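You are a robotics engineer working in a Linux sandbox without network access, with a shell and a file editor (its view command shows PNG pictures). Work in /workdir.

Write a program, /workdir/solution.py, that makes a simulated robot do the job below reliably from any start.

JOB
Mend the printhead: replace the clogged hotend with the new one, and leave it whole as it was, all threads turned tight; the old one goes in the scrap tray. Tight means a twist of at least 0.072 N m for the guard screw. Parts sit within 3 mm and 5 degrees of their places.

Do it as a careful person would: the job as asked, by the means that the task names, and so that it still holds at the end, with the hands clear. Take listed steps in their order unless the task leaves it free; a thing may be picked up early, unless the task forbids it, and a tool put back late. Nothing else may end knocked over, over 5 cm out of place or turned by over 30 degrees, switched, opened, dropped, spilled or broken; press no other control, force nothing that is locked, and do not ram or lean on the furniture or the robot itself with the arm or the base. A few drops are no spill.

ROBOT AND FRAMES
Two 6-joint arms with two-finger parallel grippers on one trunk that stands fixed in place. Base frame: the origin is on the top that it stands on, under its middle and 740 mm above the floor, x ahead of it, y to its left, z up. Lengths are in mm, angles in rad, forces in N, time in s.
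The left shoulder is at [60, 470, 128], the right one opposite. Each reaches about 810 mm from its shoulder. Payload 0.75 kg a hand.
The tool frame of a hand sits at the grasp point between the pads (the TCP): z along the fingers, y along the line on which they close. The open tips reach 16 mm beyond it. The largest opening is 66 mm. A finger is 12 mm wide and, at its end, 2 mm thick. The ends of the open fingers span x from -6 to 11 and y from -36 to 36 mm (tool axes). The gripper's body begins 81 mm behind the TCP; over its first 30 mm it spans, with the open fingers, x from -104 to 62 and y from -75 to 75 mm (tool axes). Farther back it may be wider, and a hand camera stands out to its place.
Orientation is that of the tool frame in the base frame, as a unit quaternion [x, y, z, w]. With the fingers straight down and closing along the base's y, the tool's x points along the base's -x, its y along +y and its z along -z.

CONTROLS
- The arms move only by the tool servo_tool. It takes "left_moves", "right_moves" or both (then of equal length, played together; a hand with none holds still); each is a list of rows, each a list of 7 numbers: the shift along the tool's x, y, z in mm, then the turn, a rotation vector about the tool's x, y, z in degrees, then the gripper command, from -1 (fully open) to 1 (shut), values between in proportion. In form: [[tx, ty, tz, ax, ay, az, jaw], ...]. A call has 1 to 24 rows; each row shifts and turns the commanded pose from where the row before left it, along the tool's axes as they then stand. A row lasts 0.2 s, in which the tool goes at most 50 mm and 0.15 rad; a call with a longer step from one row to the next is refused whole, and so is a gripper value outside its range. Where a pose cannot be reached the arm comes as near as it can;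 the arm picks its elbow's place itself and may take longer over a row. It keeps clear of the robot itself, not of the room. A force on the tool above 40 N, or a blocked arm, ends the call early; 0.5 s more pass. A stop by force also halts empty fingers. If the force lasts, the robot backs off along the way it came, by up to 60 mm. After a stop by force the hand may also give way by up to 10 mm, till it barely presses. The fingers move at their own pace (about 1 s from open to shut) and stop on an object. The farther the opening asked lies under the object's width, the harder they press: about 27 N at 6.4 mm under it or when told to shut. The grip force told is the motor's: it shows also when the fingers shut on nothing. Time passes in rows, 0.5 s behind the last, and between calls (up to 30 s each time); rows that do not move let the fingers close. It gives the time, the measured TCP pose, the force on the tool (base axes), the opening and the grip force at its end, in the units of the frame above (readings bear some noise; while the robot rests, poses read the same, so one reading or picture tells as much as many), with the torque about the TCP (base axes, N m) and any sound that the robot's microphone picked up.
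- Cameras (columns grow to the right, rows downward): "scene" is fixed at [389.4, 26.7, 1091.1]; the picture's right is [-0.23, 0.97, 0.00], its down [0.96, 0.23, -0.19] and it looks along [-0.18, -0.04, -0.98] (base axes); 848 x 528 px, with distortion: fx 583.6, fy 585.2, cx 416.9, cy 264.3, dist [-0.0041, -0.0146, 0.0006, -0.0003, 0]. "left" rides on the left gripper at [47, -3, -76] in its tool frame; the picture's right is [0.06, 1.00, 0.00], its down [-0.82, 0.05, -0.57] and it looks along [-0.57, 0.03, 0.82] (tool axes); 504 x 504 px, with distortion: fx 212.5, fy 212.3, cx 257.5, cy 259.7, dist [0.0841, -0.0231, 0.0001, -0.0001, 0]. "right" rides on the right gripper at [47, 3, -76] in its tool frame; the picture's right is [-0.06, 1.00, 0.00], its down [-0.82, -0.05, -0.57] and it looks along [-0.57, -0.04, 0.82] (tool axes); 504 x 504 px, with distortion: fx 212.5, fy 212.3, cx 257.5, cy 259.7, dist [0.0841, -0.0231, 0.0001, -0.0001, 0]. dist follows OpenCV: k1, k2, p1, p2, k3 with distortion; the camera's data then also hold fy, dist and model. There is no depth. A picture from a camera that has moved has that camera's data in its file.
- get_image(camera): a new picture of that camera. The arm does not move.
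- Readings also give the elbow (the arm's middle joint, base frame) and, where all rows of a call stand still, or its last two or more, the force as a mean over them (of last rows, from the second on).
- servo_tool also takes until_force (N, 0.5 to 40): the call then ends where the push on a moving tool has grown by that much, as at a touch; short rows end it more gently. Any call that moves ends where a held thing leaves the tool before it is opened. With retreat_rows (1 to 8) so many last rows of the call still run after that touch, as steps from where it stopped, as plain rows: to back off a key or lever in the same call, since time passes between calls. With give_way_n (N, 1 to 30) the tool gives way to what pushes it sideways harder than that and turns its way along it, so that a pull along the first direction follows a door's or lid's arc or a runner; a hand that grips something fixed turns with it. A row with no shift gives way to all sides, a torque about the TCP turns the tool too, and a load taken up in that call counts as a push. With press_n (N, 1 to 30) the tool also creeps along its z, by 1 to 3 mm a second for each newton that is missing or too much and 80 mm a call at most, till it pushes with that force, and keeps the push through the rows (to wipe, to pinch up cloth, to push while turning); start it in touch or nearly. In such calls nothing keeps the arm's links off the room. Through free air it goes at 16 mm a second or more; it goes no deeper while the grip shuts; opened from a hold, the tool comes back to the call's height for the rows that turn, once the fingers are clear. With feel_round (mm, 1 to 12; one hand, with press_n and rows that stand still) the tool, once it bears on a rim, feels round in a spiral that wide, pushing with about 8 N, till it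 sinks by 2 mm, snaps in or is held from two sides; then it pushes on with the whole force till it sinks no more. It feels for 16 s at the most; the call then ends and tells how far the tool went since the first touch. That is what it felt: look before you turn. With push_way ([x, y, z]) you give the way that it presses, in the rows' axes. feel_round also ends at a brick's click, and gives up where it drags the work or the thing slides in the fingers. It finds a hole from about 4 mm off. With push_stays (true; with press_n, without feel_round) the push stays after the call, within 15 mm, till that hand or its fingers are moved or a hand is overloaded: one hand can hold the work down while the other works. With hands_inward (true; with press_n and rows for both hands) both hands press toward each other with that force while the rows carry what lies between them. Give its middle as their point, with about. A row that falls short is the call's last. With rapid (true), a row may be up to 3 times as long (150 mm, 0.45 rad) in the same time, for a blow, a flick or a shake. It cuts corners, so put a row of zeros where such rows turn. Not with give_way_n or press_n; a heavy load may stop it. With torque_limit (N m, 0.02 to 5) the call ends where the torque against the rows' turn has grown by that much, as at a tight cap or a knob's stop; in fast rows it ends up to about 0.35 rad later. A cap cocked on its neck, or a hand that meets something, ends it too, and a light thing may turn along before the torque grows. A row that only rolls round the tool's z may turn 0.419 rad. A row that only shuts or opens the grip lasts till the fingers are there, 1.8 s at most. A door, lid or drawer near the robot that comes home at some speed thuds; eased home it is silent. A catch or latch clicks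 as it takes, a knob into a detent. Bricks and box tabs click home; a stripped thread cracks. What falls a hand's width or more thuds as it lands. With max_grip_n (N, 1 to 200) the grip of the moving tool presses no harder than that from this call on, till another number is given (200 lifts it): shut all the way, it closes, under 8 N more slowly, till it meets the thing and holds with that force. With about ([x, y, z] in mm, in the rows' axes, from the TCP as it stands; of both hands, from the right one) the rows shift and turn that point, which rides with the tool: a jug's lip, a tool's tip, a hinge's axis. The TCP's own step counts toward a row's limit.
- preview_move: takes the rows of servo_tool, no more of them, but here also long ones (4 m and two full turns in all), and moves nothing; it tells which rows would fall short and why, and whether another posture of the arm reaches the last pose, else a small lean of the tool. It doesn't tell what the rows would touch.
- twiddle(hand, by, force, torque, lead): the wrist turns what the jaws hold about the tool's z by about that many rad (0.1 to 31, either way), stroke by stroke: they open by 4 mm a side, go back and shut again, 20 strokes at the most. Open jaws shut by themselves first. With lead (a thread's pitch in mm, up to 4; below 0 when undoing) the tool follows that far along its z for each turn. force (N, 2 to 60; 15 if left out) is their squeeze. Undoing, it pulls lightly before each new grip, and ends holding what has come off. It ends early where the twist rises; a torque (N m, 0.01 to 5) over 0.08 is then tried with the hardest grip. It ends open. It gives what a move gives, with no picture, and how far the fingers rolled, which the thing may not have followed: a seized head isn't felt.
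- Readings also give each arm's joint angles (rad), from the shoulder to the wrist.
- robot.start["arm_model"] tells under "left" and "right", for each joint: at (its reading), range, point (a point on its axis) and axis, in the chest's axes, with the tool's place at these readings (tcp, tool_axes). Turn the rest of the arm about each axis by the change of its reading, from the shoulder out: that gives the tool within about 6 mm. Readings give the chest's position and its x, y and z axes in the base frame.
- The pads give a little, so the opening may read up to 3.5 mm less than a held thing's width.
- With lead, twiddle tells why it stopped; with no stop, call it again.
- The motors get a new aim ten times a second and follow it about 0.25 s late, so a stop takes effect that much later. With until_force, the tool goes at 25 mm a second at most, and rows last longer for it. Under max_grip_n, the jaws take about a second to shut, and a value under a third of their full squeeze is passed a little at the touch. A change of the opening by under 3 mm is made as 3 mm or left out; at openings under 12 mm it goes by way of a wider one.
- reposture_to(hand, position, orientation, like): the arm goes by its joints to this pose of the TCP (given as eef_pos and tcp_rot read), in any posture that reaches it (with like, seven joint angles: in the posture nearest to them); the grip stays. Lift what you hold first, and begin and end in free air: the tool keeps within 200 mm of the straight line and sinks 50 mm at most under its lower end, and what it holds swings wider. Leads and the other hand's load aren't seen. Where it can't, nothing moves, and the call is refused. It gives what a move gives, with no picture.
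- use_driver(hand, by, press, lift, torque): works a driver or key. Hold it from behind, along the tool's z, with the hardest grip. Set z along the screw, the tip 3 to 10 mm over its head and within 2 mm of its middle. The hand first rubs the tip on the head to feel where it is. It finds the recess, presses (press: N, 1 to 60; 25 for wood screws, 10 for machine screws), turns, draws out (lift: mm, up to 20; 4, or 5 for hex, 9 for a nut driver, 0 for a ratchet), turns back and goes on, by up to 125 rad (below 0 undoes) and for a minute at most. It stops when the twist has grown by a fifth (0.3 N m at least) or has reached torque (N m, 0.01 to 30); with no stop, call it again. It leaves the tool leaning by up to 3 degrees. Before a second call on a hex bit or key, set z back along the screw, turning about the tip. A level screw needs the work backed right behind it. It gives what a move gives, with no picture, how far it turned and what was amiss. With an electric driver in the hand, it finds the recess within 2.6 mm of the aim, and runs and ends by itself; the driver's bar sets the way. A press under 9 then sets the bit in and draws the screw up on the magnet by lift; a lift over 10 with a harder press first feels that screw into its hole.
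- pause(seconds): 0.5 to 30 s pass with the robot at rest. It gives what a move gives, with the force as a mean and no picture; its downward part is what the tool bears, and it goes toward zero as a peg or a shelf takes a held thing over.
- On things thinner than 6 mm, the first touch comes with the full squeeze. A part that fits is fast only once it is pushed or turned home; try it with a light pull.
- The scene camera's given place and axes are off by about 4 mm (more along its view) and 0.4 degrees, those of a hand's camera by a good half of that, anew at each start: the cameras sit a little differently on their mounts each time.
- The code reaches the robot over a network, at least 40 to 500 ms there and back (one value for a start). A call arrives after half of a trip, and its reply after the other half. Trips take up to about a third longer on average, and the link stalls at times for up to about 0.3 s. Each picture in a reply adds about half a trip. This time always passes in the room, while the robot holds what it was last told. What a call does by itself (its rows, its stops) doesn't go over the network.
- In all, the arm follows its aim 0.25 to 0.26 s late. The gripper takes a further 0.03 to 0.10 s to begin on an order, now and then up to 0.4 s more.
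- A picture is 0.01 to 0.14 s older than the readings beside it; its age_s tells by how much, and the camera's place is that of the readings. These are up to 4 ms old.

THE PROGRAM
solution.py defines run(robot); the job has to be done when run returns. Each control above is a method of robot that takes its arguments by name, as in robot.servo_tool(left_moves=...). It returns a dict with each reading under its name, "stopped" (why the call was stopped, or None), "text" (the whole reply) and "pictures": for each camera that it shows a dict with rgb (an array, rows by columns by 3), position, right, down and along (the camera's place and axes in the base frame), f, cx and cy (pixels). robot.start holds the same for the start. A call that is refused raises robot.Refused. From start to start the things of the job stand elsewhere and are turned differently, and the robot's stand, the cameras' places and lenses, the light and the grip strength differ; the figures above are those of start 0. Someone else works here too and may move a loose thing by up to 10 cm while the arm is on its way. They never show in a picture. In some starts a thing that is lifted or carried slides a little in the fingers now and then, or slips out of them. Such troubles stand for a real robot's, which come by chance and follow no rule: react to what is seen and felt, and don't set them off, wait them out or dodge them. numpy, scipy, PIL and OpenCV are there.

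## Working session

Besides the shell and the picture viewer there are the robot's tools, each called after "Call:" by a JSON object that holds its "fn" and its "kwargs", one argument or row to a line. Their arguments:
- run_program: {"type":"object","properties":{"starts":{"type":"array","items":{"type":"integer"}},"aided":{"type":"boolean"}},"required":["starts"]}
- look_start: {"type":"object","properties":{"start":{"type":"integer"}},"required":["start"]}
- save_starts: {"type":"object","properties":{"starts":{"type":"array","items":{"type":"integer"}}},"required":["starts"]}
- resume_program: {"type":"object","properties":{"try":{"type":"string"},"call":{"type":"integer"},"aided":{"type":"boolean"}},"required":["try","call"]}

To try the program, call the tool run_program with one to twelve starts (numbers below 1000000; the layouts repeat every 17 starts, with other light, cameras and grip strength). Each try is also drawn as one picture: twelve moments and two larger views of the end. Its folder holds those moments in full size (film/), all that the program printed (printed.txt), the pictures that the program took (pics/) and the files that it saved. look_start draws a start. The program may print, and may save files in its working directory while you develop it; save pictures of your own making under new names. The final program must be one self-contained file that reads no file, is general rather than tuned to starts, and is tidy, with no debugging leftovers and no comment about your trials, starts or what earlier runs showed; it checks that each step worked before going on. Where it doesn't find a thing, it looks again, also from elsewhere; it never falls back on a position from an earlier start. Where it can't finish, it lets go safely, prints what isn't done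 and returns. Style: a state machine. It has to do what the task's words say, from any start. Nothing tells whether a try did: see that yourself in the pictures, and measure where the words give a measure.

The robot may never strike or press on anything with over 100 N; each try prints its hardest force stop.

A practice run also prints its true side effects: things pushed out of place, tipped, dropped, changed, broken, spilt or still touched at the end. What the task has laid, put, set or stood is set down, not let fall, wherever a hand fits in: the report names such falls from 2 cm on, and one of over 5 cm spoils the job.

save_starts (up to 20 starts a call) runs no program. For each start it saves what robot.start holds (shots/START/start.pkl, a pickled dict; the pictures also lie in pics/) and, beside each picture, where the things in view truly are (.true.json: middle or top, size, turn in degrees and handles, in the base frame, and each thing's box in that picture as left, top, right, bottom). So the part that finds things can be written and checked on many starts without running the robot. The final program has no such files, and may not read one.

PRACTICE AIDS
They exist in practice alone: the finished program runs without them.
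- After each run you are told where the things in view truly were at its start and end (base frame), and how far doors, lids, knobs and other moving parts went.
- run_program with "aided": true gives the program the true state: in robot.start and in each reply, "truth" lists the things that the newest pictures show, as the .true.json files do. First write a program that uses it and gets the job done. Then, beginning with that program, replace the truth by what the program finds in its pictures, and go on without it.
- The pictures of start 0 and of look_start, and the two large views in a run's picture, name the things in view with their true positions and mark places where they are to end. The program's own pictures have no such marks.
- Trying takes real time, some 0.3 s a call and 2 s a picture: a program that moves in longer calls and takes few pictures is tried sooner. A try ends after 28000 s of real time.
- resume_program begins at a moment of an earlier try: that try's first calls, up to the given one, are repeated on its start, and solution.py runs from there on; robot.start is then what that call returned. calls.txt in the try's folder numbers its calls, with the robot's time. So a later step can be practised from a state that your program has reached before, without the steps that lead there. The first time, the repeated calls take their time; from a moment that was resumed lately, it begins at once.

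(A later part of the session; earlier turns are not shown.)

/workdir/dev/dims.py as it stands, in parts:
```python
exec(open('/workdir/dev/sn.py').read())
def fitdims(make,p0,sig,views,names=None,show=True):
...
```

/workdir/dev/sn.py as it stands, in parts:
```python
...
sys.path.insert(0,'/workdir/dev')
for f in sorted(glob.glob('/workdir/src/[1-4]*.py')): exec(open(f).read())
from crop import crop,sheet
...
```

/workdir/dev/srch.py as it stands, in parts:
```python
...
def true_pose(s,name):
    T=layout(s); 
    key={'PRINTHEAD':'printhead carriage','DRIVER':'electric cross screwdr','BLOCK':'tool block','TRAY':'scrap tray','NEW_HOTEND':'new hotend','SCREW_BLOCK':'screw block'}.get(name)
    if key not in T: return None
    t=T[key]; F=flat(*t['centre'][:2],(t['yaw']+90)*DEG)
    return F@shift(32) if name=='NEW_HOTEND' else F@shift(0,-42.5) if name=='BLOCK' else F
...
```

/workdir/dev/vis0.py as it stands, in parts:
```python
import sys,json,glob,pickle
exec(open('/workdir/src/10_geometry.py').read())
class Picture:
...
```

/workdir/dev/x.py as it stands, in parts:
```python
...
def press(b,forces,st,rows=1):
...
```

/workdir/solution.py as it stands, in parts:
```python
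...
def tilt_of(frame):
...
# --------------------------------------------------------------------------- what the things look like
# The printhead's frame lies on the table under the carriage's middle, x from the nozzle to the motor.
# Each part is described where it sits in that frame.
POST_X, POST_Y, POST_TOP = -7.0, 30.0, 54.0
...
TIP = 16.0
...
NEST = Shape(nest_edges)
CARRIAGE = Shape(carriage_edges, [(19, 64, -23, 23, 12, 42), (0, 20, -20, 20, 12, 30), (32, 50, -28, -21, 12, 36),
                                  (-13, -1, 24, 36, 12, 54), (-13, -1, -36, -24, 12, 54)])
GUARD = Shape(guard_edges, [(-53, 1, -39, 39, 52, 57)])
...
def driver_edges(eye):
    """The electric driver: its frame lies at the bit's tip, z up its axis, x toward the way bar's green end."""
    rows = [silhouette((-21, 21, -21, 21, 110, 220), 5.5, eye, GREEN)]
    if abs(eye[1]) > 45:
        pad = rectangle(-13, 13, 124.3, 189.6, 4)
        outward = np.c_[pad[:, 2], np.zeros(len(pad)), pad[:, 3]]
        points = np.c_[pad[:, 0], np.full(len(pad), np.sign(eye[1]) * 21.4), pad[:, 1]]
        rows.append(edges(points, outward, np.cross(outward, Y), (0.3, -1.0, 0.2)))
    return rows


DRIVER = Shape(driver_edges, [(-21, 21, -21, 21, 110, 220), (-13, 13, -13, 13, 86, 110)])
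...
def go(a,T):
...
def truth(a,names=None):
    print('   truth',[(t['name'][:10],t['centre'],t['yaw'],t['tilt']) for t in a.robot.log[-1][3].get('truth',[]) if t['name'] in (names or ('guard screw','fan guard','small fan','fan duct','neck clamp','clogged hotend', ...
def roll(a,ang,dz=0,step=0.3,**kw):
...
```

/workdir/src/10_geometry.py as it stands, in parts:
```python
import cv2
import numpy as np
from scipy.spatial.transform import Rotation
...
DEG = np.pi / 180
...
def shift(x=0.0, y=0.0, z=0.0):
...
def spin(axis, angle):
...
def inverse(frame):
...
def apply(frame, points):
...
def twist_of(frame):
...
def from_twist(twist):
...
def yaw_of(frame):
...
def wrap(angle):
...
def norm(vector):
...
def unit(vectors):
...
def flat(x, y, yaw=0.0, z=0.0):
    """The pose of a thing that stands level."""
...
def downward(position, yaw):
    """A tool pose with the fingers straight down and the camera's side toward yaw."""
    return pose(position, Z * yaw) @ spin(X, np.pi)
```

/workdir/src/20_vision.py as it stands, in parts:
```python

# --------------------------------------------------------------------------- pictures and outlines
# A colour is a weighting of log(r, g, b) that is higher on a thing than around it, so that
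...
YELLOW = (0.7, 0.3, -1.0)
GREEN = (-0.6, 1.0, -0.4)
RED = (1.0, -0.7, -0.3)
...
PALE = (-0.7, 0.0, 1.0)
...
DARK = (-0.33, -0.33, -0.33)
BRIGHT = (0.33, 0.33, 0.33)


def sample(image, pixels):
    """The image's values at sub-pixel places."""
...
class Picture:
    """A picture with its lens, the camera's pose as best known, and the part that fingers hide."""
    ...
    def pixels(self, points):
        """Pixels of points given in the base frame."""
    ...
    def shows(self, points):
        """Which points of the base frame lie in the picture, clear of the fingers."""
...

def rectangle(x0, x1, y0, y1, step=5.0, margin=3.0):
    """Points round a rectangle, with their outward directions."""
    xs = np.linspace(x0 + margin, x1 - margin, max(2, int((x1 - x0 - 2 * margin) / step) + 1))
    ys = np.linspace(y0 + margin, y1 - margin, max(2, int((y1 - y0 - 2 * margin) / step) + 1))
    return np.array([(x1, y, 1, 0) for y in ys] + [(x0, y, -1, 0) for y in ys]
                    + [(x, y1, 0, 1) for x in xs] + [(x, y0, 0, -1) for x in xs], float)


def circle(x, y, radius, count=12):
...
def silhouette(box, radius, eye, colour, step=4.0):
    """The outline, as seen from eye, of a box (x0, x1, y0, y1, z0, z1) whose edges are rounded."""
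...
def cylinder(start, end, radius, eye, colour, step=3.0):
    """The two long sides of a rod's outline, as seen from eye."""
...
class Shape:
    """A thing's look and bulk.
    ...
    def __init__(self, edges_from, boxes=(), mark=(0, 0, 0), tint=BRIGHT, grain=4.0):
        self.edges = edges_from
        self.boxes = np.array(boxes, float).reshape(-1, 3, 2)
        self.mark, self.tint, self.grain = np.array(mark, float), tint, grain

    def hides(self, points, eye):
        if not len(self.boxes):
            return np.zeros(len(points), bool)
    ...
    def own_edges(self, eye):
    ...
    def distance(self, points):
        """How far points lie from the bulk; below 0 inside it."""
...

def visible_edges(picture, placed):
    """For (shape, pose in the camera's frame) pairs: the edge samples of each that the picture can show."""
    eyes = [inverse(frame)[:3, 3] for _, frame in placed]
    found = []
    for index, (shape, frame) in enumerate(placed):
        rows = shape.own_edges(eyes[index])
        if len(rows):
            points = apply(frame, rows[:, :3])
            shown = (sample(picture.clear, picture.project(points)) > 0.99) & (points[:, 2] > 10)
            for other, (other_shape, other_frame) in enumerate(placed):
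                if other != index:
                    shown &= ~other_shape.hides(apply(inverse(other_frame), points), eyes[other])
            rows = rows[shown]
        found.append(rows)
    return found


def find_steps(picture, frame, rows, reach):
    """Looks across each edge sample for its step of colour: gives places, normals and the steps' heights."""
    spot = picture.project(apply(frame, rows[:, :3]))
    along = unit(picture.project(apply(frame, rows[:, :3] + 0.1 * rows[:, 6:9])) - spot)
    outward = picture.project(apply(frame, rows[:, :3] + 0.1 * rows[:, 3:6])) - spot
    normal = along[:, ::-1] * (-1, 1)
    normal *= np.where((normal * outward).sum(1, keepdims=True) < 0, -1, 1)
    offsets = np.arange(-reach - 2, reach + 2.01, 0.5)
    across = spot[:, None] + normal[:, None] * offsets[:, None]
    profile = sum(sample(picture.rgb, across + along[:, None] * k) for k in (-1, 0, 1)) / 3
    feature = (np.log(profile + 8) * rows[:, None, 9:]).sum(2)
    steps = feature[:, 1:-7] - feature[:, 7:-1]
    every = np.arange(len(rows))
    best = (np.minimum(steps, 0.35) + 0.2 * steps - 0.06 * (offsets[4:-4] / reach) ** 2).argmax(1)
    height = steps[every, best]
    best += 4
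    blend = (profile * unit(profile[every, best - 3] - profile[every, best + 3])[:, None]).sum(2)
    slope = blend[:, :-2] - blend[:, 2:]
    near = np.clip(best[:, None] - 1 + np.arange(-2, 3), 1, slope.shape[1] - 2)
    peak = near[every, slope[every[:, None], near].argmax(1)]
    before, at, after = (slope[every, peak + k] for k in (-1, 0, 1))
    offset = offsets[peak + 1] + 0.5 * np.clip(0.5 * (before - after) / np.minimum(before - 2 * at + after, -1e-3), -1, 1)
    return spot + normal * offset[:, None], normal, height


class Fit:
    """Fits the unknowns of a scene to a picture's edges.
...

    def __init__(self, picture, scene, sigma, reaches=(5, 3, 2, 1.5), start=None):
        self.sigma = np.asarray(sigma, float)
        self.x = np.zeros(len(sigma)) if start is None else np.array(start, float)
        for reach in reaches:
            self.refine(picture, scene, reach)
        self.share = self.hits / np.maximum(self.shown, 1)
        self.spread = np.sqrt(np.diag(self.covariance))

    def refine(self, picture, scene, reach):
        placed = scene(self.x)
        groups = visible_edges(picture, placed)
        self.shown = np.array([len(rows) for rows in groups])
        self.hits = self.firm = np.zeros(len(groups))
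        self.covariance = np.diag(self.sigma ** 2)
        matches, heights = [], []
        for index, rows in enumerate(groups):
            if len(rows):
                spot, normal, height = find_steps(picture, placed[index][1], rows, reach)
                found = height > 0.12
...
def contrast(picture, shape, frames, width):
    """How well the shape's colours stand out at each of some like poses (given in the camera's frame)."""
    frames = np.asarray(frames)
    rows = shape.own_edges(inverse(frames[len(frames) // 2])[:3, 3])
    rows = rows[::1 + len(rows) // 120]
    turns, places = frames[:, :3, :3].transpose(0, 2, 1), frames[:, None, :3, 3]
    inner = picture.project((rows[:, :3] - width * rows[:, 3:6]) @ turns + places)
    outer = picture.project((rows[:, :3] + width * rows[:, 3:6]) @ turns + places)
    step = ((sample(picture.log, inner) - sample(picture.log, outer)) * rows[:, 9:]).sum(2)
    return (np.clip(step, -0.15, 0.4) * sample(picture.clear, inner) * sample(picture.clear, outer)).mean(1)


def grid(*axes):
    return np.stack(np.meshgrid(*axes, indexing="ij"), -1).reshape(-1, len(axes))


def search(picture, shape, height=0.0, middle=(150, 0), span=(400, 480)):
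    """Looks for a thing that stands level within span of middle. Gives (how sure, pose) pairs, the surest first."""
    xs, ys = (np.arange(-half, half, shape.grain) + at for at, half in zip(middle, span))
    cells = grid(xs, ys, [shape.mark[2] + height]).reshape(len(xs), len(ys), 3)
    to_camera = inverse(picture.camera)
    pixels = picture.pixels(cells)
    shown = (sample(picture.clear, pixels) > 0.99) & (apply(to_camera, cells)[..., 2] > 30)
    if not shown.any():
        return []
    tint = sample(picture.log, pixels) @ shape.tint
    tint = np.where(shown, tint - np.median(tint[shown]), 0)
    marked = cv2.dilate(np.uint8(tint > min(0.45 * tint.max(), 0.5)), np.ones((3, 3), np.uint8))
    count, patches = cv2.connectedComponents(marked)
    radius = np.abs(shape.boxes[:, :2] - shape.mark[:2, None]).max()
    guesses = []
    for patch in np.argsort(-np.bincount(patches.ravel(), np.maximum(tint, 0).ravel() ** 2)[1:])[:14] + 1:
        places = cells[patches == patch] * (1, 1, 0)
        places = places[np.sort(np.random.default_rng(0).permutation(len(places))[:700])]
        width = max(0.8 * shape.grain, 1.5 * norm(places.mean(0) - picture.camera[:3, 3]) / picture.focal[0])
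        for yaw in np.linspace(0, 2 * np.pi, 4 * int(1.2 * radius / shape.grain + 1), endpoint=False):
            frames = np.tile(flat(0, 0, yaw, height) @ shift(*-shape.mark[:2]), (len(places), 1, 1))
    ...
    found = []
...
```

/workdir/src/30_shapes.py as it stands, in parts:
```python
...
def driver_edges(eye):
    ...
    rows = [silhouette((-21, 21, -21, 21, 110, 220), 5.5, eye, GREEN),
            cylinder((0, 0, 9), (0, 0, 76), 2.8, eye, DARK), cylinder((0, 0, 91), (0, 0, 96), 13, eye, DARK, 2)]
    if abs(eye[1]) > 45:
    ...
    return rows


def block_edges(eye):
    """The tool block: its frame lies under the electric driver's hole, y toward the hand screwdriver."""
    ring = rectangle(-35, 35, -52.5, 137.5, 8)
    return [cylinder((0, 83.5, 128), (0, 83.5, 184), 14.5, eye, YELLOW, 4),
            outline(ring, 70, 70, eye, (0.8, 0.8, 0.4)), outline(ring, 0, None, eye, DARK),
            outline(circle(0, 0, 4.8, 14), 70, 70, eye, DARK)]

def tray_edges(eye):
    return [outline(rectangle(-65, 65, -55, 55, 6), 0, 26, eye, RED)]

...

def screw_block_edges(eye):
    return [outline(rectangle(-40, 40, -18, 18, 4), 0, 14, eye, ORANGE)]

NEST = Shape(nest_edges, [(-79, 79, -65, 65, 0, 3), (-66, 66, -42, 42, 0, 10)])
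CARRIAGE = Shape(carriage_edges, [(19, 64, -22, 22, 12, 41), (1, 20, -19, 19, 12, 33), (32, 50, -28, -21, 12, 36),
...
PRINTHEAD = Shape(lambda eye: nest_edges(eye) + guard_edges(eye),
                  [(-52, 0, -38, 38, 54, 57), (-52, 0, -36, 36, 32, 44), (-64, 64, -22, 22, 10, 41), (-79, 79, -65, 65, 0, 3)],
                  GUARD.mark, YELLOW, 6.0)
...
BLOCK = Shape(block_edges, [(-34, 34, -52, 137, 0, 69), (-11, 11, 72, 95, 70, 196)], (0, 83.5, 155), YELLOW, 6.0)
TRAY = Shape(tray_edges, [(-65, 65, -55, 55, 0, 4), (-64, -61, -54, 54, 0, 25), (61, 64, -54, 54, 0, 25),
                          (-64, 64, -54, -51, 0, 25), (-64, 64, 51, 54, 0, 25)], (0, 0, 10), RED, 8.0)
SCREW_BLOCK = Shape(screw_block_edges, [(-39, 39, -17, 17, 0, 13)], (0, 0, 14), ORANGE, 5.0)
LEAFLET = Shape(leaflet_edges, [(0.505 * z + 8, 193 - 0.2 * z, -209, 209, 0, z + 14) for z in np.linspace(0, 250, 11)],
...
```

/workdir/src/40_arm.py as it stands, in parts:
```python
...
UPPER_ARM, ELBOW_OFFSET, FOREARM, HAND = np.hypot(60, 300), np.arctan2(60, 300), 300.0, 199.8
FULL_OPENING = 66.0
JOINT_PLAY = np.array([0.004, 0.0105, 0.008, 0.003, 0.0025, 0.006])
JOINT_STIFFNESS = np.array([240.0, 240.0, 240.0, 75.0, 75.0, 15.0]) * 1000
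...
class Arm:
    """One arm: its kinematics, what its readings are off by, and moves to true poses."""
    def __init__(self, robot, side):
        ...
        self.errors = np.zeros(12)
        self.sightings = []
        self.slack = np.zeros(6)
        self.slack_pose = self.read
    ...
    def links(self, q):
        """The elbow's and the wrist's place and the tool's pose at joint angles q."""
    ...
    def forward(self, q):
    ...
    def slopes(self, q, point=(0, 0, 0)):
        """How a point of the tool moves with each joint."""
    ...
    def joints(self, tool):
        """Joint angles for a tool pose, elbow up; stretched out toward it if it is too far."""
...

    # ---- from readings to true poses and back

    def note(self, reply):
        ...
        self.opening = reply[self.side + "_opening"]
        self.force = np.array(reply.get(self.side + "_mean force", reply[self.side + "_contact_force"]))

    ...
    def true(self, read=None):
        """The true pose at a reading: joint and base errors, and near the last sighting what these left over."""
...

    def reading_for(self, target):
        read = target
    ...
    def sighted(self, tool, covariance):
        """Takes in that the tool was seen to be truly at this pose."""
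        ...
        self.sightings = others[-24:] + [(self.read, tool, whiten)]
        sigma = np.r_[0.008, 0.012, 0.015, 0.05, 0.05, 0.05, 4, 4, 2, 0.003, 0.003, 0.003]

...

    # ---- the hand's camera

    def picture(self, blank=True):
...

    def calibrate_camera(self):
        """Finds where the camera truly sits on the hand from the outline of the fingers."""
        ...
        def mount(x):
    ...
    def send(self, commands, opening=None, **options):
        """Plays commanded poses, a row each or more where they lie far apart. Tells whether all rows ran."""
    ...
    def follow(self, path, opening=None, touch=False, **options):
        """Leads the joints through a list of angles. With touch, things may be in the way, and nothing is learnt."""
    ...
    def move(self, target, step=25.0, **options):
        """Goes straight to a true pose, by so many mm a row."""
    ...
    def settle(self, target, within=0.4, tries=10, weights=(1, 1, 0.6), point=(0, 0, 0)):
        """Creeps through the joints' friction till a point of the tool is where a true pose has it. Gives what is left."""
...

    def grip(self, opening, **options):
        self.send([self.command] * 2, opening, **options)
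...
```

View /tmp/a.png

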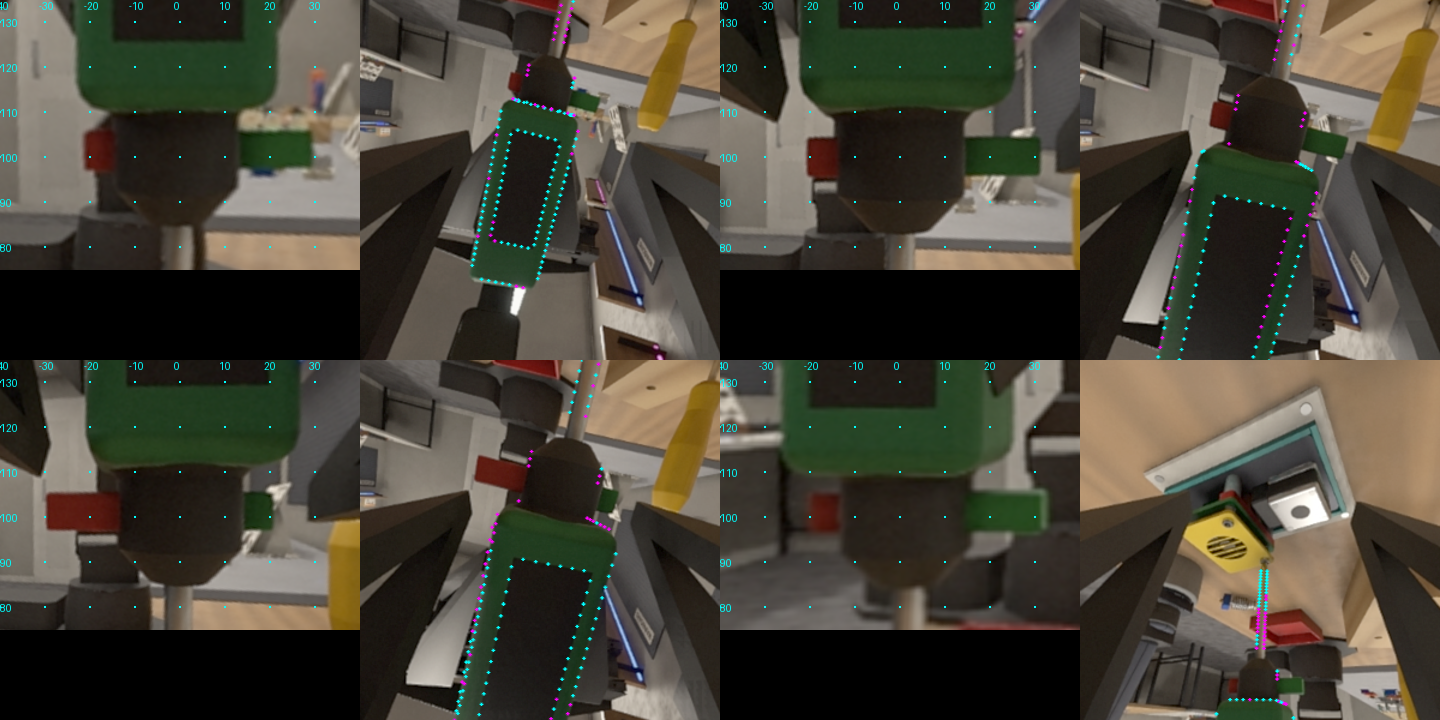

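```bash
cd /workdir && python3 - <<'E'
s=open('src/20_vision.py').read()
s=s.replace("BRIGHT = (0.33, 0.33, 0.33)\n","BRIGHT = (0.33, 0.33, 0.33)\nANY = (0.0, 0.0, 0.0)\n")
s=s.replace('''    feature = (np.log(profile + 8) * rows[:, None, 9:]).sum(2)
    steps = feature[:, 1:-7] - feature[:, 7:-1]
''','''    change = np.log((profile[:, 1:-7] + 8) / (profile[:, 7:-1] + 8))
    steps = np.where(rows[:, 9:].any(1, keepdims=True), (change * rows[:, None, 9:]).sum(2), np.abs(change).mean(2))
''')
s=s.replace('''        self.mark, self.tint, self.grain = np.array(mark, float), tint, grain
''','''        self.mark, self.tint, self.grain = np.array(mark, float), tint, grain
        self.points = np.vstack([np.zeros((0, 3))] + [grid(*(np.linspace(a, b, int((b - a) / 19) + 2) for a, b in box))
                                                      for box in self.boxes])
''')
a=s.index("def grid("); b=s.index("def search(")
g=s[a:b]; s=s[:a]+s[b:]
s=s.replace("def rectangle(",g+"def rectangle(",1)
s=s.replace("def visible_edges(picture, placed):","def visible_edges(picture, placed, blockers=()):")
s=s.replace("eyes = [inverse(frame)[:3, 3] for _, frame in placed]","everything = [*placed, *blockers]\n    eyes = [inverse(frame)[:3, 3] for _, frame in everything]")
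s=s.replace("for other, (other_shape, other_frame) in enumerate(placed):","for other, (other_shape, other_frame) in enumerate(everything):")
s=s.replace("reaches=(5, 3, 2, 1.5), start=None):\n        self.sigma = np.asarray(sigma, float)","reaches=(5, 3, 2, 1.5), start=None, blockers=()):\n        self.sigma, self.blockers = np.asarray(sigma, float), blockers")
s=s.replace("groups = visible_edges(picture, placed)","groups = visible_edges(picture, placed, self.blockers)")
s=s.replace('''def search(''','''def scatter(picture, shape, frame_at, width):
    """Of the poses frame_at(x), x being six unknowns of about 1, the one where the shape stands out best."""
    dice, best = np.random.default_rng(0), np.zeros(6)
    for spread in (1.3, 0.5, 0.17):
        tries = best + spread * np.vstack([np.zeros(6), dice.normal(size=(1200, 6))])
        scores = contrast(picture, shape, [frame_at(x) for x in tries], np.clip(width * spread, 1.3, 1.3 * shape.grain))
        best = tries[(scores - 0.0015 * (tries ** 2).sum(1)).argmax()]
    return best


def search(''',1)
s=s.replace("rows = shape.own_edges(inverse(frames[len(frames) // 2])[:3, 3])","rows = shape.own_edges(inverse(frames[0])[:3, 3])")
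s=s.replace("places = places[np.sort(np.random.default_rng(0).permutation(len(places))[:700])]","places = places[np.argsort(-tint[patches == patch])[:700]]")
open('src/20_vision.py','w').write(s)

s=open('src/30_shapes.py').read()
s=s.replace("cylinder((0, 0, 9), (0, 0, 76), 2.8, eye, DARK), cylinder((0, 0, 91), (0, 0, 96), 13, eye, DARK, 2)]","cylinder((0, 0, 10), (0, 0, 76), 3, eye, ANY), cylinder((0, 0, 93), (0, 0, 96), 14, eye, DARK, 1.5)]")
s=s.replace('''def block_edges''','''def bar_shape(red_side, red_out):
    """The driver's way bar, with its red end toward the given side of x. With that end out, it drives screws in."""
    def bar_edges(eye):
        ends = ((red_side, 30 if red_out else 20, RED), (-red_side, 20 if red_out else 30, GREEN))
        return [silhouette((*sorted((side * 12, side * length)), -5, 5, 98, 106), 0.5, eye, colour, 1.5) for side, length, colour in ends]

    return Shape(bar_edges, [(-14, 14, -12, 12, 90, 111)], (0, 0, 102))


def block_edges''')
s=s.replace("14.5, eye, YELLOW, 4)","15, eye, YELLOW, 4)").replace("circle(0, 0, 4.8, 14)","circle(0, 0, 5.1, 14)").replace("rectangle(-65, 65, -55, 55, 6)","rectangle(-64, 64, -54, 54, 6)")
a=s.index("def screw_block_edges"); b=s.index("NEST = Shape"); s=s[:a]+s[b:]
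s=''.join(l for l in s.splitlines(True) if not l.startswith('SCREW_BLOCK'))
s=s.replace("TRAY = Shape","MAST = Shape(lambda eye: [], [(-42, 42, -42, 42, 0, 95)] + [(-0.29 * z - 22, -0.29 * z + 22, -19, 19, z + 70, z + 115)\n                                                            for z in range(20, 600, 45)])\nTRAY = Shape")
open('src/30_shapes.py','w').write(s)

s=open('src/10_geometry.py').read()
s=s.replace("import cv2\n","import itertools\n\nimport cv2\n")
s+='''def leaning(position, heading, tilt):
    """A tool pose whose fingers lean from straight down toward a heading, the camera below them."""
    return downward(position, heading + np.pi) @ spin(Y, -tilt)


def about(point, change):
    """A change of pose made about a point."""
    return shift(*point) @ change @ shift(*np.negative(point))


def level(frame, height):
    """The level pose that is nearest to frame."""
    return flat(frame[0, 3], frame[1, 3], yaw_of(frame), height)


class Trouble(Exception):
    """A step did not work."""
'''
s=s.replace("@ spin(X, np.pi)\n\n\ndef leaning","@ spin(X, np.pi)\n\n\ndef leaning").replace("@ spin(X, np.pi)\ndef leaning","@ spin(X, np.pi)\n\n\ndef leaning")
open('src/10_geometry.py','w').write(s)

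s=open('src/40_arm.py').read()
s=s.replace('''        self.sightings = []
''','''        self.stand_doubt = np.array([4, 4, 2, 0.003, 0.003, 0.003])
        self.sightings = []
''')
s=s.replace("sigma = np.r_[0.008, 0.012, 0.015, 0.05, 0.05, 0.05, 4, 4, 2, 0.003, 0.003, 0.003]","sigma = np.r_[0.008, 0.012, 0.015, 0.05, 0.05, 0.05, self.stand_doubt]")
s=s.replace('''    # ---- from readings to true poses and back
''','''    def heading(self, point):
        return np.arctan2(point[1] - self.shoulder[1], point[0] - self.shoulder[0])

    def reaches(self, tool):
        """Whether the arm gets to a true pose with room to spare in all joints, and without a straight wrist."""
        q = self.joints(tool)
        read = q - self.errors[:6]
        return bool((read > self.limits[:, 0] + 0.04).all() and (read < self.limits[:, 1] - 0.04).all()
                    and q[2] > ELBOW_OFFSET + 0.42 and q[4] > 0.25 and abs(q[3]) < 1.7)

    def balls(self, q, opening=None):
        """The fingers (ten balls), the hand and the forearm at joint angles q, as rows of x, y, z and radius."""
        half = (self.opening if opening is None else opening) / 2
        pairs = np.array([(2.5, half + 2, 10, 6), (2, half + 6, -8, 12), (0, half + 12, -35, 17), (0, half + 14, -62, 22),
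                          (0, 50, -96, 28)])
        hand = np.vstack([pairs, pairs * (1, -1, 1, 1), HAND_BALLS])
        elbow, wrist, tool = self.links(q)
        return np.vstack([np.c_[apply(tool, hand[:, :3]), hand[:, 3]], np.c_[np.linspace(wrist, elbow, 7), np.full(7, 36)]])

    def trunk_balls(self, q):
        """The arm's foot and its upper arm, likewise."""
        foot = np.c_[self.shoulder - [(0, 0, 75)], [72]]
        return np.vstack([foot, np.c_[np.linspace(self.shoulder, self.links(q)[0], 7), np.full(7, 36)]])

    # ---- from readings to true poses and back
''')
s=s.replace("JOINT_PLAY = ","HAND_BALLS = [(0, 0, -96, 35), (45, 0, -90, 28), (-45, 0, -100, 28), (-76, 0, -108, 30), (0, 0, -135, 38), (0, 0, -170, 35)]\nJOINT_PLAY = ",1)
s=s.replace('''    def reading_for(''','''    @property
    def pose(self):
        return self.true()

    def reading_for(''')
s=s.replace('''        self.force = np.array(''','''        self.heard = reply.get("heard") or ""
        self.force = np.array(''')
s=s.replace('''    # ---- the hand's camera
''','''    def anchor(self):
        """Moves the frame of the sightings onto the arm's own stand, and gives that change."""
        change = inverse(level(from_twist(self.errors[6:]), 0))
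        self.sightings = [(read, change @ tool, whiten) for read, tool, whiten in self.sightings]
        self.errors[6:] = twist_of(change @ from_twist(self.errors[6:]))
        return change

    # ---- the hand's camera
''')
s=s.replace('''    def grip(self''','''    def press(self, forces):
        """Pushes straight down with one force after the other, and keeps the hand upright and over its place."""
        home = self.read.copy()
        lead = wrap(self.joints(self.command) - self.joints(home))
        give = self.slopes(self.joints(home)).T @ -Z / JOINT_STIFFNESS
        for force in forces:
            goal = self.joints(shift(0, 0, self.read[2, 3] - home[2, 3]) @ home)
            lead += 0.7 * (goal - self.joints(self.read))
            if not self.send([self.forward(goal + lead + give * force)]):
                raise Trouble("the push was stopped: " + self.reply["stopped"])
            yield force

    def grip(self''')
open('src/40_arm.py','w').write(s)
E
cat > src/50_bench.py <<'E'


# --------------------------------------------------------------------------- the bench: what is where

MARGIN = 22.0
ON_TABLE = (3, 3, 1.5, 0.01, 0.01, 0.05)
IN_HAND = (1.5, 1.5, 1.5, 0.03, 0.03, 0.03)


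class Thing:
    """A thing, where it is (in the base frame, or on a hand or another thing) and how well that is known."""

    def __init__(self, name, shape, rest=0.0):
        self.name, self.shape, self.rest = name, shape, rest
        self.on = self.place = None
        self.loosen(ON_TABLE)

    @property
    def pose(self):
        return self.place if self.on is None else self.on.pose @ self.place

    @property
    def middle(self):
        return apply(self.pose, self.shape.mark)

    def put(self, frame, on=None, doubt=ON_TABLE):
        self.on, self.place = on, frame if on is None else inverse(on.pose) @ frame
        self.loosen(doubt)

    def loosen(self, doubt):
        self.doubt = np.diag(np.square(doubt, dtype=float))

    def rides(self, *carriers):
        return self in carriers or self.on in carriers or (isinstance(self.on, Thing) and self.on.rides(*carriers))


class Bench:
    """Keeps track of the things, looks for them, and leads the arms among them."""

    def __init__(self, robot, arms, nest, things):
        self.robot, self.arms, self.nest, self.all = robot, arms, nest, things
        self.scene_change = np.eye(4)

    @property
    def things(self):
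        return [thing for thing in self.all if thing.place is not None]

    # ---- looking

    def scene_picture(self):
        picture = Picture(self.robot.get_image(camera="scene")["pictures"]["scene"])
        picture.camera = self.scene_change @ picture.camera
        return picture

    def observe(self, arm, *subjects, picture=None, hand=(1.2, 0.006)):
        """Fits the subjects, what they carry and, if the printhead is near, the hand's pose to a picture of the hand.

        Gives for each thing the share of its outline that was where the fit has it.
        """
        picture = picture or arm.picture()
        tool, to_camera = arm.pose, inverse(picture.camera)
        near_nest = norm(picture.camera[:3, 3] - self.nest.middle) < 340 and picture.shows(self.nest.pose[None, :3, 3])[0]
        drawn = [thing for thing in self.things if thing.rides(*subjects, *[self.nest] * int(near_nest))]
        roots = {arm: np.diag(np.repeat(hand, 3))} if near_nest else {}
        roots.update({thing: np.linalg.cholesky(thing.doubt + np.diag([0.08] * 3 + [0.001] * 3) ** 2)
                      for thing in drawn if thing is not self.nest})
        slots = {item: slice(6 * k, 6 * k + 6) for k, item in enumerate(roots)}
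        hands = {other: other.pose for other in self.arms}

        def change(item, x):
            return from_twist(roots[item] @ x[slots[item]]) if item in roots else np.eye(4)

        def pose_at(item, x):
            if isinstance(item, Arm):
                return hands[item] @ change(item, x)
            own = item.place @ about(item.shape.mark, change(item, x))
            return own if item.on is None else pose_at(item.on, x) @ own

        def scene(x):
            view = inverse(pose_at(arm, x) @ arm.mount)
            return [(thing.shape, view @ pose_at(thing, x)) for thing in drawn]

        start = np.zeros(6 * len(roots))
        for item, root in roots.items():
            shape, frame = (PRINTHEAD, self.nest.pose) if item is arm else (item.shape, item.pose)
            width = np.linalg.norm(root * np.array([1, 1, 1, 50, 50, 50])[:, None], 2)
            if width > 2.0:
                view = inverse(pose_at(arm, start) @ arm.mount)

                def frame_at(x):
                    if item is arm:
                        return inverse(tool @ from_twist(root @ x) @ arm.mount) @ frame
                    return view @ frame @ about(shape.mark, from_twist(root @ x))

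                start[slots[item]] = scatter(picture, shape, frame_at, width)
        blockers = [(thing.shape, to_camera @ thing.pose) for thing in self.things if thing not in drawn]
        fit = Fit(picture, scene, np.ones(len(start)), (7, 5, 3, 2, 1.5), start, blockers)
        shares = {thing: fit.hits[k] / max(fit.shown[k], 8) for k, thing in enumerate(drawn)}
        if near_nest and shares[self.nest] > 0.45 and fit.hits[drawn.index(self.nest)] > 20:
            arm.sighted(pose_at(arm, fit.x), roots[arm] @ fit.covariance[:6, :6] @ roots[arm].T)
        for thing in drawn:
            if thing in roots and shares[thing] > 0.45:
                thing.place = thing.place @ about(thing.shape.mark, change(thing, fit.x))
                thing.doubt = roots[thing] @ fit.covariance[slots[thing], slots[thing]] @ roots[thing].T
        return shares

    def spot(self, thing, pictures, span=None, shape=None, sure=0.5):
        """Searches pictures for a thing on the table, everywhere or within span of its last place."""
        region = () if span is None else (thing.middle[:2], (span, span))
        found = []
        for picture in pictures:
            found += [pair for pair in search(picture, shape or thing.shape, thing.rest, *region) if pair[0] > sure][:1]
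            if found and found[-1][0] > sure + 0.15:
                break
        if found:
            thing.put(level(max(found, key=lambda pair: pair[0])[1], thing.rest), doubt=(8, 8, 2, 0.01, 0.01, 0.12))
        return bool(found)

    def lookouts(self):
        """Pictures from the scene camera, then from the free hands at one lookout after the other."""
        yield self.scene_picture()
        for radius, turn in ((230, 0), (330, 0.45), (330, -0.4), (230, 0.9)):
            for arm in self.arms:
                if not self.load(arm) and self.travel(arm, self.perch(arm, radius, turn), must=False):
                    yield arm.picture()

    def find(self, thing, **options):
        if not self.spot(thing, self.lookouts(), **options):
            raise Trouble(f"the {thing.name} is not to be seen")

    def sight(self, arm, thing, sure=0.6):
        """Brings a thing on the table up to date from where the hand is. Tells how far it was from its last place."""
        picture, before = arm.picture(), thing.middle
        if self.observe(arm, thing, picture=picture)[thing] < sure:
            if not self.spot(thing, [picture], 140):
                self.find(thing)
            return max(norm(thing.middle - before), 50.0)
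        return norm(thing.middle - before)

    def bare_table(self, pictures):
        """A function that tells how far points lie from anything but bare table, going by pictures."""
        xs, ys, step = np.arange(-200, 500, 4.0), np.arange(-480, 480, 4.0), 4.0
        cells = grid(xs, ys, [0.0]).reshape(len(xs), len(ys), 3)
        central = (np.abs(cells[..., 0] - 120) < 170) & (np.abs(cells[..., 1]) < 350)
        bare = np.zeros(central.shape, bool)
        for picture in pictures:
            shown = picture.shows(cells) & (apply(inverse(picture.camera), cells)[..., 2] > 30)
            colour = sample(picture.log, picture.pixels(cells)) @ np.transpose([PALE, GREEN, BRIGHT])
            off = np.abs(colour - np.median(colour[shown & central], axis=0))
            bare |= shown & (off < (0.17, 0.07, 0.6)).all(2)
        room = cv2.distanceTransform(np.uint8(np.pad(bare[1:-1, 1:-1], 1)), cv2.DIST_L2, 5) * step
        return lambda points: sample(room, (points[:, 1::-1] - (ys[0], xs[0])) / step)

    # ---- moving among the things

    def load(self, arm):
        return [thing for thing in self.things if thing.rides(arm)]

    def clearance(self, arm, ignore=(), opening=None, table=True):
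        """A function that gives, for joint angles, the least gap between the arm with its load and all else."""
        load = self.load(arm)
        carried = np.vstack([np.zeros((0, 3))] + [apply(inverse(arm.pose) @ thing.pose, thing.shape.points) for thing in load])
        obstacles = [(MAST, np.eye(4))] + [(thing.shape, inverse(thing.pose)) for thing in self.things
                                           if thing not in load and not thing.rides(*ignore)]
        other = next(other for other in self.arms if other is not arm)
        other_q = other.joints(other.pose)
        others = np.vstack([other.trunk_balls(other_q)] + [other.balls(other_q)] * (other not in ignore))

        def apart(these, those):
            return (np.linalg.norm(these[:, None, :3] - those[:, :3], axis=2) - these[:, 3:] - those[:, 3]).min()

        def gap(q):
            own = arm.balls(q, opening)
            balls = np.vstack([np.c_[apply(arm.forward(q), carried), np.zeros(len(carried))], own])
            gaps = [(shape.distance(apply(into, balls[:, :3])) - balls[:, 3]).min() for shape, into in obstacles]
            low = balls if table else own[own[:, 3] > 20]
            return min(*gaps, apart(balls, others), apart(balls[:-7], arm.trunk_balls(q)), (low[:, 2] - low[:, 3]).min())

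        return gap

    def choose(self, arm, options, good=MARGIN, least=4.0, **settings):
        """Of lists of poses, the first that the arm reaches with a good gap, or else the one with the best gap."""
        gap, best = self.clearance(arm, **settings), (least, None)
        for poses in options:
            if all(arm.reaches(tool) for tool in poses):
                room = min(gap(arm.joints(tool)) for tool in poses)
                if room >= good:
                    return poses
                if room > best[0]:
                    best = room, poses
        return best[1]

    def perch(self, arm, radius=230, turn=0.0):
        """A pose high over the arm's own side of the table, from which its camera overlooks the middle."""
        heading = arm.heading((200, 0)) - turn * np.sign(arm.heading((200, 0)))
        return leaning((*(arm.shoulder[:2] + radius * np.array([np.cos(heading), np.sin(heading)])), 330), heading, 0)

    def travel(self, arm, target, opening=None, must=True):
        """Takes the hand to a true pose by a way that keeps clear of everything."""
        ends = [arm.pose, target]
        start, goal = (arm.joints(tool) for tool in ends)
        gap = self.clearance(arm, opening=max(arm.opening, opening or 0))
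        end_gaps = [gap(start), gap(goal)]

        def raised(tool, height, inward):
            pull = unit(np.r_[arm.shoulder[:2] - tool[:2, 3], 0])
            places = (shift(*(pull * way + Z * (height - tool[2, 3]))) @ tool for way in range(inward, inward + 200, 20))
            return arm.joints(next((place for place in places if arm.reaches(place)), tool))

        def steps(a, b):
            way = norm(arm.forward(a)[:3, 3] - arm.forward(b)[:3, 3])
            count = int(max(way / 28, np.abs(b - a)[:5].max() / 0.09, abs(b - a)[5] / 0.12)) + 1
            return list(np.linspace(a, b, count + 1)[1:]) if np.abs(b - a).max() > 1e-4 else []

        top, best = max(tool[2, 3] for tool in ends), (-np.inf, None, 0)
        for rise, inward in ((None, 0), (0, 0), (30, 0), (70, 0), (30, 90), (130, 0), (130, 90), (200, 0), (200, 120), (280, 120)):
            stops = [start] + [raised(tool, top + rise, inward) for tool in ends if rise is not None] + [goal]
            path = [q for a, b in zip(stops, stops[1:]) for q in steps(a, b)] or [goal]
            gaps = np.array([gap(q) for q in path])
            places = np.array([arm.forward(q)[:3, 3] for q in path])
            needs = [end_gap + 0.25 * np.linalg.norm(places - tool[:3, 3], axis=1) for end_gap, tool in zip(end_gaps, ends)]
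            spare = (gaps - np.minimum(np.min(needs, axis=0), MARGIN)).min()
            if spare > best[0]:
                best = spare, path, gaps.min()
            if spare > -3:
                break
        spare, path, least = best
        if not arm.reaches(target) or (spare < -3 and least < 4) or (end_gaps[1] < 10 and not must):
            if must:
                raise Trouble(f"the {arm.side} hand has no clear way")
            return False
        offsets = np.linspace(arm.joints(arm.read) - start, arm.joints(arm.reading_for(target)) - goal, len(path) + 1)[1:]
        if not arm.follow(np.array(path) + offsets, opening):
            raise Trouble(f"the {arm.side} hand was stopped: " + arm.reply["stopped"])
        return True

    def view(self, arm, point, turns, tilts, distances, side=None):
        """A clear pose from which the hand's camera sees a point, leaning by one of the tilts (in degrees)."""
        def facing(turn, tilt, distance):
            tool = leaning((0, 0, 0), arm.heading(point) + turn * DEG, tilt * DEG)
            return [shift(*(point - apply(tool, arm.mount[:3, 3] + distance * unit(np.array([-0.25, 0, 1]))))) @ tool]

        poses = self.choose(arm, itertools.starmap(facing, itertools.product(turns, tilts, distances)), least=10)
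        return poses and poses[0]
E
```

```text
(no output)
```

```bash
cd /workdir && python3 - <<'E'
s=open('src/50_bench.py').read()
a=s.index("    def view(")
s=s[:a].rstrip()+'\n'
a=s.index("    def sight("); b=s.index("    def bare_table")
s=s[:a]+'''    def sight(self, arm, thing):
        """Brings a thing on the table up to date from where the hand is. Tells whether it was about where it should be."""
        picture, before = arm.picture(), thing.pose
        if self.observe(arm, thing, picture=picture)[thing] < 0.55:
            if not self.spot(thing, [picture], 140):
                raise Trouble(f"the {thing.name} is not where it was")
            return False
        return norm(thing.middle - apply(before, thing.shape.mark)) < 8 and abs(wrap(yaw_of(thing.pose) - yaw_of(before))) < 0.12

'''+s[b:]
open('src/50_bench.py','w').write(s)
s=open('src/40_arm.py').read()
s=s.replace('''    def calibrate_camera''','''    def facing(self, point, turn, tilt, distance, aside=14):
        """The pose from which the camera sees a point aside of the fingers' way. The angles are in degrees."""
        tool = leaning((0, 0, 0), self.heading(point) + turn * DEG, tilt * DEG)
        return shift(*(point - apply(tool, self.mount[:3, 3] + distance * spin(Y, -aside * DEG)[:3, 2]))) @ tool

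    def calibrate_camera''')
s=s.replace('''    def grip(self''','''    def ease(self):
        """Takes the push out of the command, so that the hand stays where it is when it lets go."""
        self.send([self.aim(self.joints(self.read), np.zeros(6))])

    def grip(self''')
open('src/40_arm.py','w').write(s)
E
cat > src/60_job.py <<'E'


# --------------------------------------------------------------------------- the job

PAD = shift(-3.8, 0, 0)
BLOCK_TOP, DRIVER_REST, DRIVER_WIDTH = 70.0, 6.0, 40.5
SEATED = (0.4, 0.4, 0.4, 0.005, 0.005, 0.008)
JOLTED = (0.8, 0.8, 0.15, 0.002, 0.002, 0.015)
RETRY_OFFSETS = ((0, 0), (0, 0), (0.6, 0), (-0.6, 0), (0, 0.7), (0, -0.7), (1.2, 0), (-1.2, 0))


class Part(Thing):
    """A part of the printhead, and how it is handled.

    foot is its lowest height when seated, pinch where the fingertips take it, width what the jaws then read,
    and meets how far above its seat it first touches what guides it.
    """

    def __init__(self, name, shape, foot, pinch, yaw, width, opening, meets, leans=(0,)):
        super().__init__(name, shape, -foot)
        self.width, self.opening, self.meets = width, opening, meets
        self.lift = 66 - foot + 4 * (shape is GUARD)
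        self.grasps = [downward(pinch, (yaw + turn) * DEG) @ spin(Y, lean * DEG) @ shift(0, 0, -TIP) @ PAD
                       for lean in leans for turn in (0, 180)]


class Screw(Thing):
    def __init__(self, name, side):
        super().__init__(name, SCREW)
        self.seat, self.state = shift(POST_X, side * POST_Y), "as found"


class Job:
    """The state machine. Each state does one step, checks it, and names the next state."""

    def __init__(self, robot):
        self.robot = robot
        self.arms = [Arm(robot, "left"), Arm(robot, "right")]
        self.near, self.far = self.arms
        self.nest, self.carriage = Thing("printhead", NEST), Thing("carriage", CARRIAGE)
        self.guard = Part("fan guard", GUARD, 50, (-26, 0, 51), 90, 51, 66, 7)
        self.duct = Part("fan duct", DUCT, 10, (-26, 0, 41.3), 90, 50.5, 66, 14)
        self.clamp = Part("neck clamp", CLAMP, 29.3, (-7, 0, 35), 90, 12.7, 30, 22)
        self.old = Part("clogged hotend", OLD_HOTEND, 12, (-29, 0, 18), 180, 20.8, 38, 7, (0, 20, -20, 38, -38))
        self.new = Part("new hotend", NEW_HOTEND, 12, (-29, 0, 18), 180, 20.8, 38, 7, (0, 20, -20, 38, -38))
        self.fan = Thing("small fan", FAN)
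        self.screws = [Screw("left guard screw", 1), Screw("right guard screw", -1)]
        self.driver, self.block = Thing("electric driver", DRIVER, DRIVER_REST), Thing("tool block", BLOCK)
        self.tray, self.leaflet = Thing("scrap tray", TRAY), Thing("leaflet", LEAFLET)
        self.driver.width = DRIVER_WIDTH
        self.bench = Bench(robot, self.arms, self.nest, [
            self.nest, self.carriage, self.old, self.new, self.clamp, self.duct, self.fan, self.guard, *self.screws,
            self.driver, self.block, self.tray, self.leaflet])
        self.room = None
        self.bar = self.bar_as_found = self.driver_home = None

    def run(self, state="survey"):
        failures = dict()
        while state:
            try:
                state = getattr(self, state)()
            except (Trouble, self.robot.Refused) as trouble:
                print(f"{state}: {trouble}")
                failures[state] = failures.get(state, 0) + 1
                if failures[state] > 4:
                    return self.give_up(state)
                self.recover()
        print("done")

    # ---- states

    def survey(self):
        """Lifts both hands, and finds the printhead and what stands in the way."""
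        for arm in self.arms:
            self.rise(arm)
        self.bench.find(self.nest, shape=PRINTHEAD)
        self.carriage.put(self.nest.pose, self.nest, JOLTED)
        for part in (self.old, self.clamp, self.duct, self.guard):
            part.put(self.nest.pose, self.carriage, SEATED)
        self.fan.put(self.nest.pose, self.duct, SEATED)
        for screw in self.screws:
            screw.put(self.nest.pose @ screw.seat, self.guard, SEATED)
        self.near, self.far = sorted(self.arms, key=lambda arm: norm(arm.shoulder - self.nest.middle))
        pictures = [self.bench.scene_picture()] + [arm.picture() for arm in self.arms]
        for thing in (self.leaflet, self.block, self.driver, self.tray, self.new):
            self.bench.spot(thing, pictures)
        return "calibrate"

    def calibrate(self):
        """Learns on the printhead what each arm's readings are off by, and then places all things anew."""
        guard = self.guard.middle
        self.near.stand_doubt = np.array([15, 15, 3, 0.003, 0.003, 0.02])
        self.learn_arm(self.near, [[self.near.facing(guard, turn + twist, tilt, distance + more) for more in (0, 40, 90) for twist in (0, -turn / 3)]
                                   for turn, tilt, distance in ((0, 0, 230), (85, 0, 160), (-85, 0, 160), (0, 25, 180))])
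        change = self.near.anchor()
        self.bench.scene_change = change @ self.bench.scene_change
        for thing in self.bench.things:
            thing.place = change @ thing.place if thing.on is None else thing.place
        self.near.stand_doubt = self.far.stand_doubt
        self.bench.travel(self.near, self.bench.perch(self.near))
        guard = self.guard.middle
        self.learn_arm(self.far, [[self.far.facing(guard, turn, tilt, distance) for distance in (210, 250, 300, 360) for turn in turns]
                                  for tilt, turns in ((15, (0, 20, -20)), (38, (0, 15, -15)), (25, (35, -35, 20, -20)))])
        self.look_round()
        for thing in (self.block, self.driver, self.tray, self.new):
            if thing.place is None:
                self.bench.find(thing)
        return "unscrew"

    def unscrew(self):
        self.work_screws("loose")
        return "guard_off"

    def guard_off(self):
        if self.guard.on is self.carriage:
            self.map_room()
            self.take(self.near, self.guard)
            if not self.draw_off(self.guard):
                for screw in self.screws:
                    screw.state = "as found"
                return "unscrew"
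        self.park(self.guard)
        return "duct_off"

    def duct_off(self):
        self.remove(self.duct)
        self.park(self.duct)
        return "clamp_off"

    def clamp_off(self):
        self.remove(self.clamp)
        self.park(self.clamp)
        return "old_out"

    def old_out(self):
        if self.old.on is self.carriage:
            self.map_room()
        self.remove(self.old)
        if self.old.on is self.near:
            self.hand_over(self.old, self.near, self.far, self.old.grasps)
        return "scrap"

    def scrap(self):
        """Sets the clogged hotend down in the tray."""
        bench, far, old = self.bench, self.far, self.old
        if old.on is not far:
            bench.travel(self.near, bench.perch(self.near))
            self.take(far, old)
            far.move(shift(0, 0, 45) @ far.pose)
            self.check_hold(far, old)
        for _ in range(3):
            frames = (self.tray.pose @ flat(x, y, yaw * DEG, 4 + old.rest) @ shift(32)
                      for x, y in ((0, 0), (12, 0), (-12, 0), (0, 8), (0, -8)) for yaw in range(0, 360, 30))
            options = sorted(([shift(0, 0, up) @ frame @ inverse(old.place) for up in (0, 70)] for frame in frames),
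                             key=lambda poses: abs(far.joints(poses[0])[5]) // 0.9)
            poses = bench.choose(far, options, opening=old.opening, ignore=[self.tray], table=False)
            if not poses:
                raise Trouble("no way into the scrap tray")
            bench.travel(far, poses[1])
            if bench.sight(far, self.tray):
                break
        self.lay(far, old, poses[0] @ old.place)
        old.put(old.pose, self.tray)
        if bench.observe(far, self.tray)[self.tray] < 0.4 or np.abs(apply(old.place, (-32, 0, 0))[:2]).max() > 40:
            raise Trouble("the clogged hotend is not seen to lie in the tray")
        bench.travel(far, bench.perch(far))
        return "fetch_new"

    def fetch_new(self):
        """Sees to it that the new hotend lies where the near hand can take it the right way round."""
        new, wanted = self.new, self.new.grasps[:1]
        holder = new.on if new.on in self.arms else None
        if not holder and self.grasp_for(self.near, new, new.pose, wanted, least=9) is None:
            holder = next((arm for arm in (self.near, self.far) if self.grasp_for(arm, new, new.pose, new.grasps, least=9) is not None), self.far)
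            self.map_room()
            self.take(holder, new)
            holder.move(shift(0, 0, 35) @ holder.pose)
        if holder:
            self.hand_over(new, holder, self.near, wanted)
            self.bench.travel(holder, self.bench.perch(holder))
        return "new_in"

    def new_in(self):
        if self.new.on is None and self.grasp_for(self.near, self.new, self.new.pose, self.new.grasps[:1]) is None:
            return "fetch_new"
        self.install(self.new, self.new.grasps[:1])
        return "clamp_on"

    def clamp_on(self):
        self.install(self.clamp)
        return "duct_on"

    def duct_on(self):
        self.install(self.duct)
        return "guard_on"

    def guard_on(self):
        self.install(self.guard)
        return "tighten"

    def tighten(self):
        self.work_screws("tight")
        return "finish"

    def finish(self):
        for arm in self.arms:
            self.bench.travel(arm, self.bench.perch(arm))
        return None

    # ---- getting one's bearings

    def rise(self, arm):
        """Leans the arm back, which lifts the hand out of whatever it is among, and takes it to its perch."""
        q = arm.joints(arm.read)
        leans = (q - np.array([0, lean, 0, 0, 0, 0]) for lean in np.arange(0.04, 0.8, 0.04))
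        path = list(itertools.takewhile(lambda leant: arm.forward(leant)[2, 3] < 360, leans))
        if path and not arm.follow(path, FULL_OPENING):
            raise Trouble(f"the {arm.side} hand was stopped on its way up")
        self.bench.travel(arm, self.bench.perch(arm), FULL_OPENING)

    def learn_arm(self, arm, views):
        """Looks at the printhead from one pose out of each list of views."""
        chosen = [poses[0] for poses in (self.bench.choose(arm, ([view] for view in options), good=45, least=20) for options in views) if poses]
        if not any(self.bench.travel(arm, view) and arm.calibrate_camera() for view in chosen):
            raise Trouble(f"the {arm.side} camera does not show its fingers")
        for view in chosen:
            self.bench.travel(arm, view)
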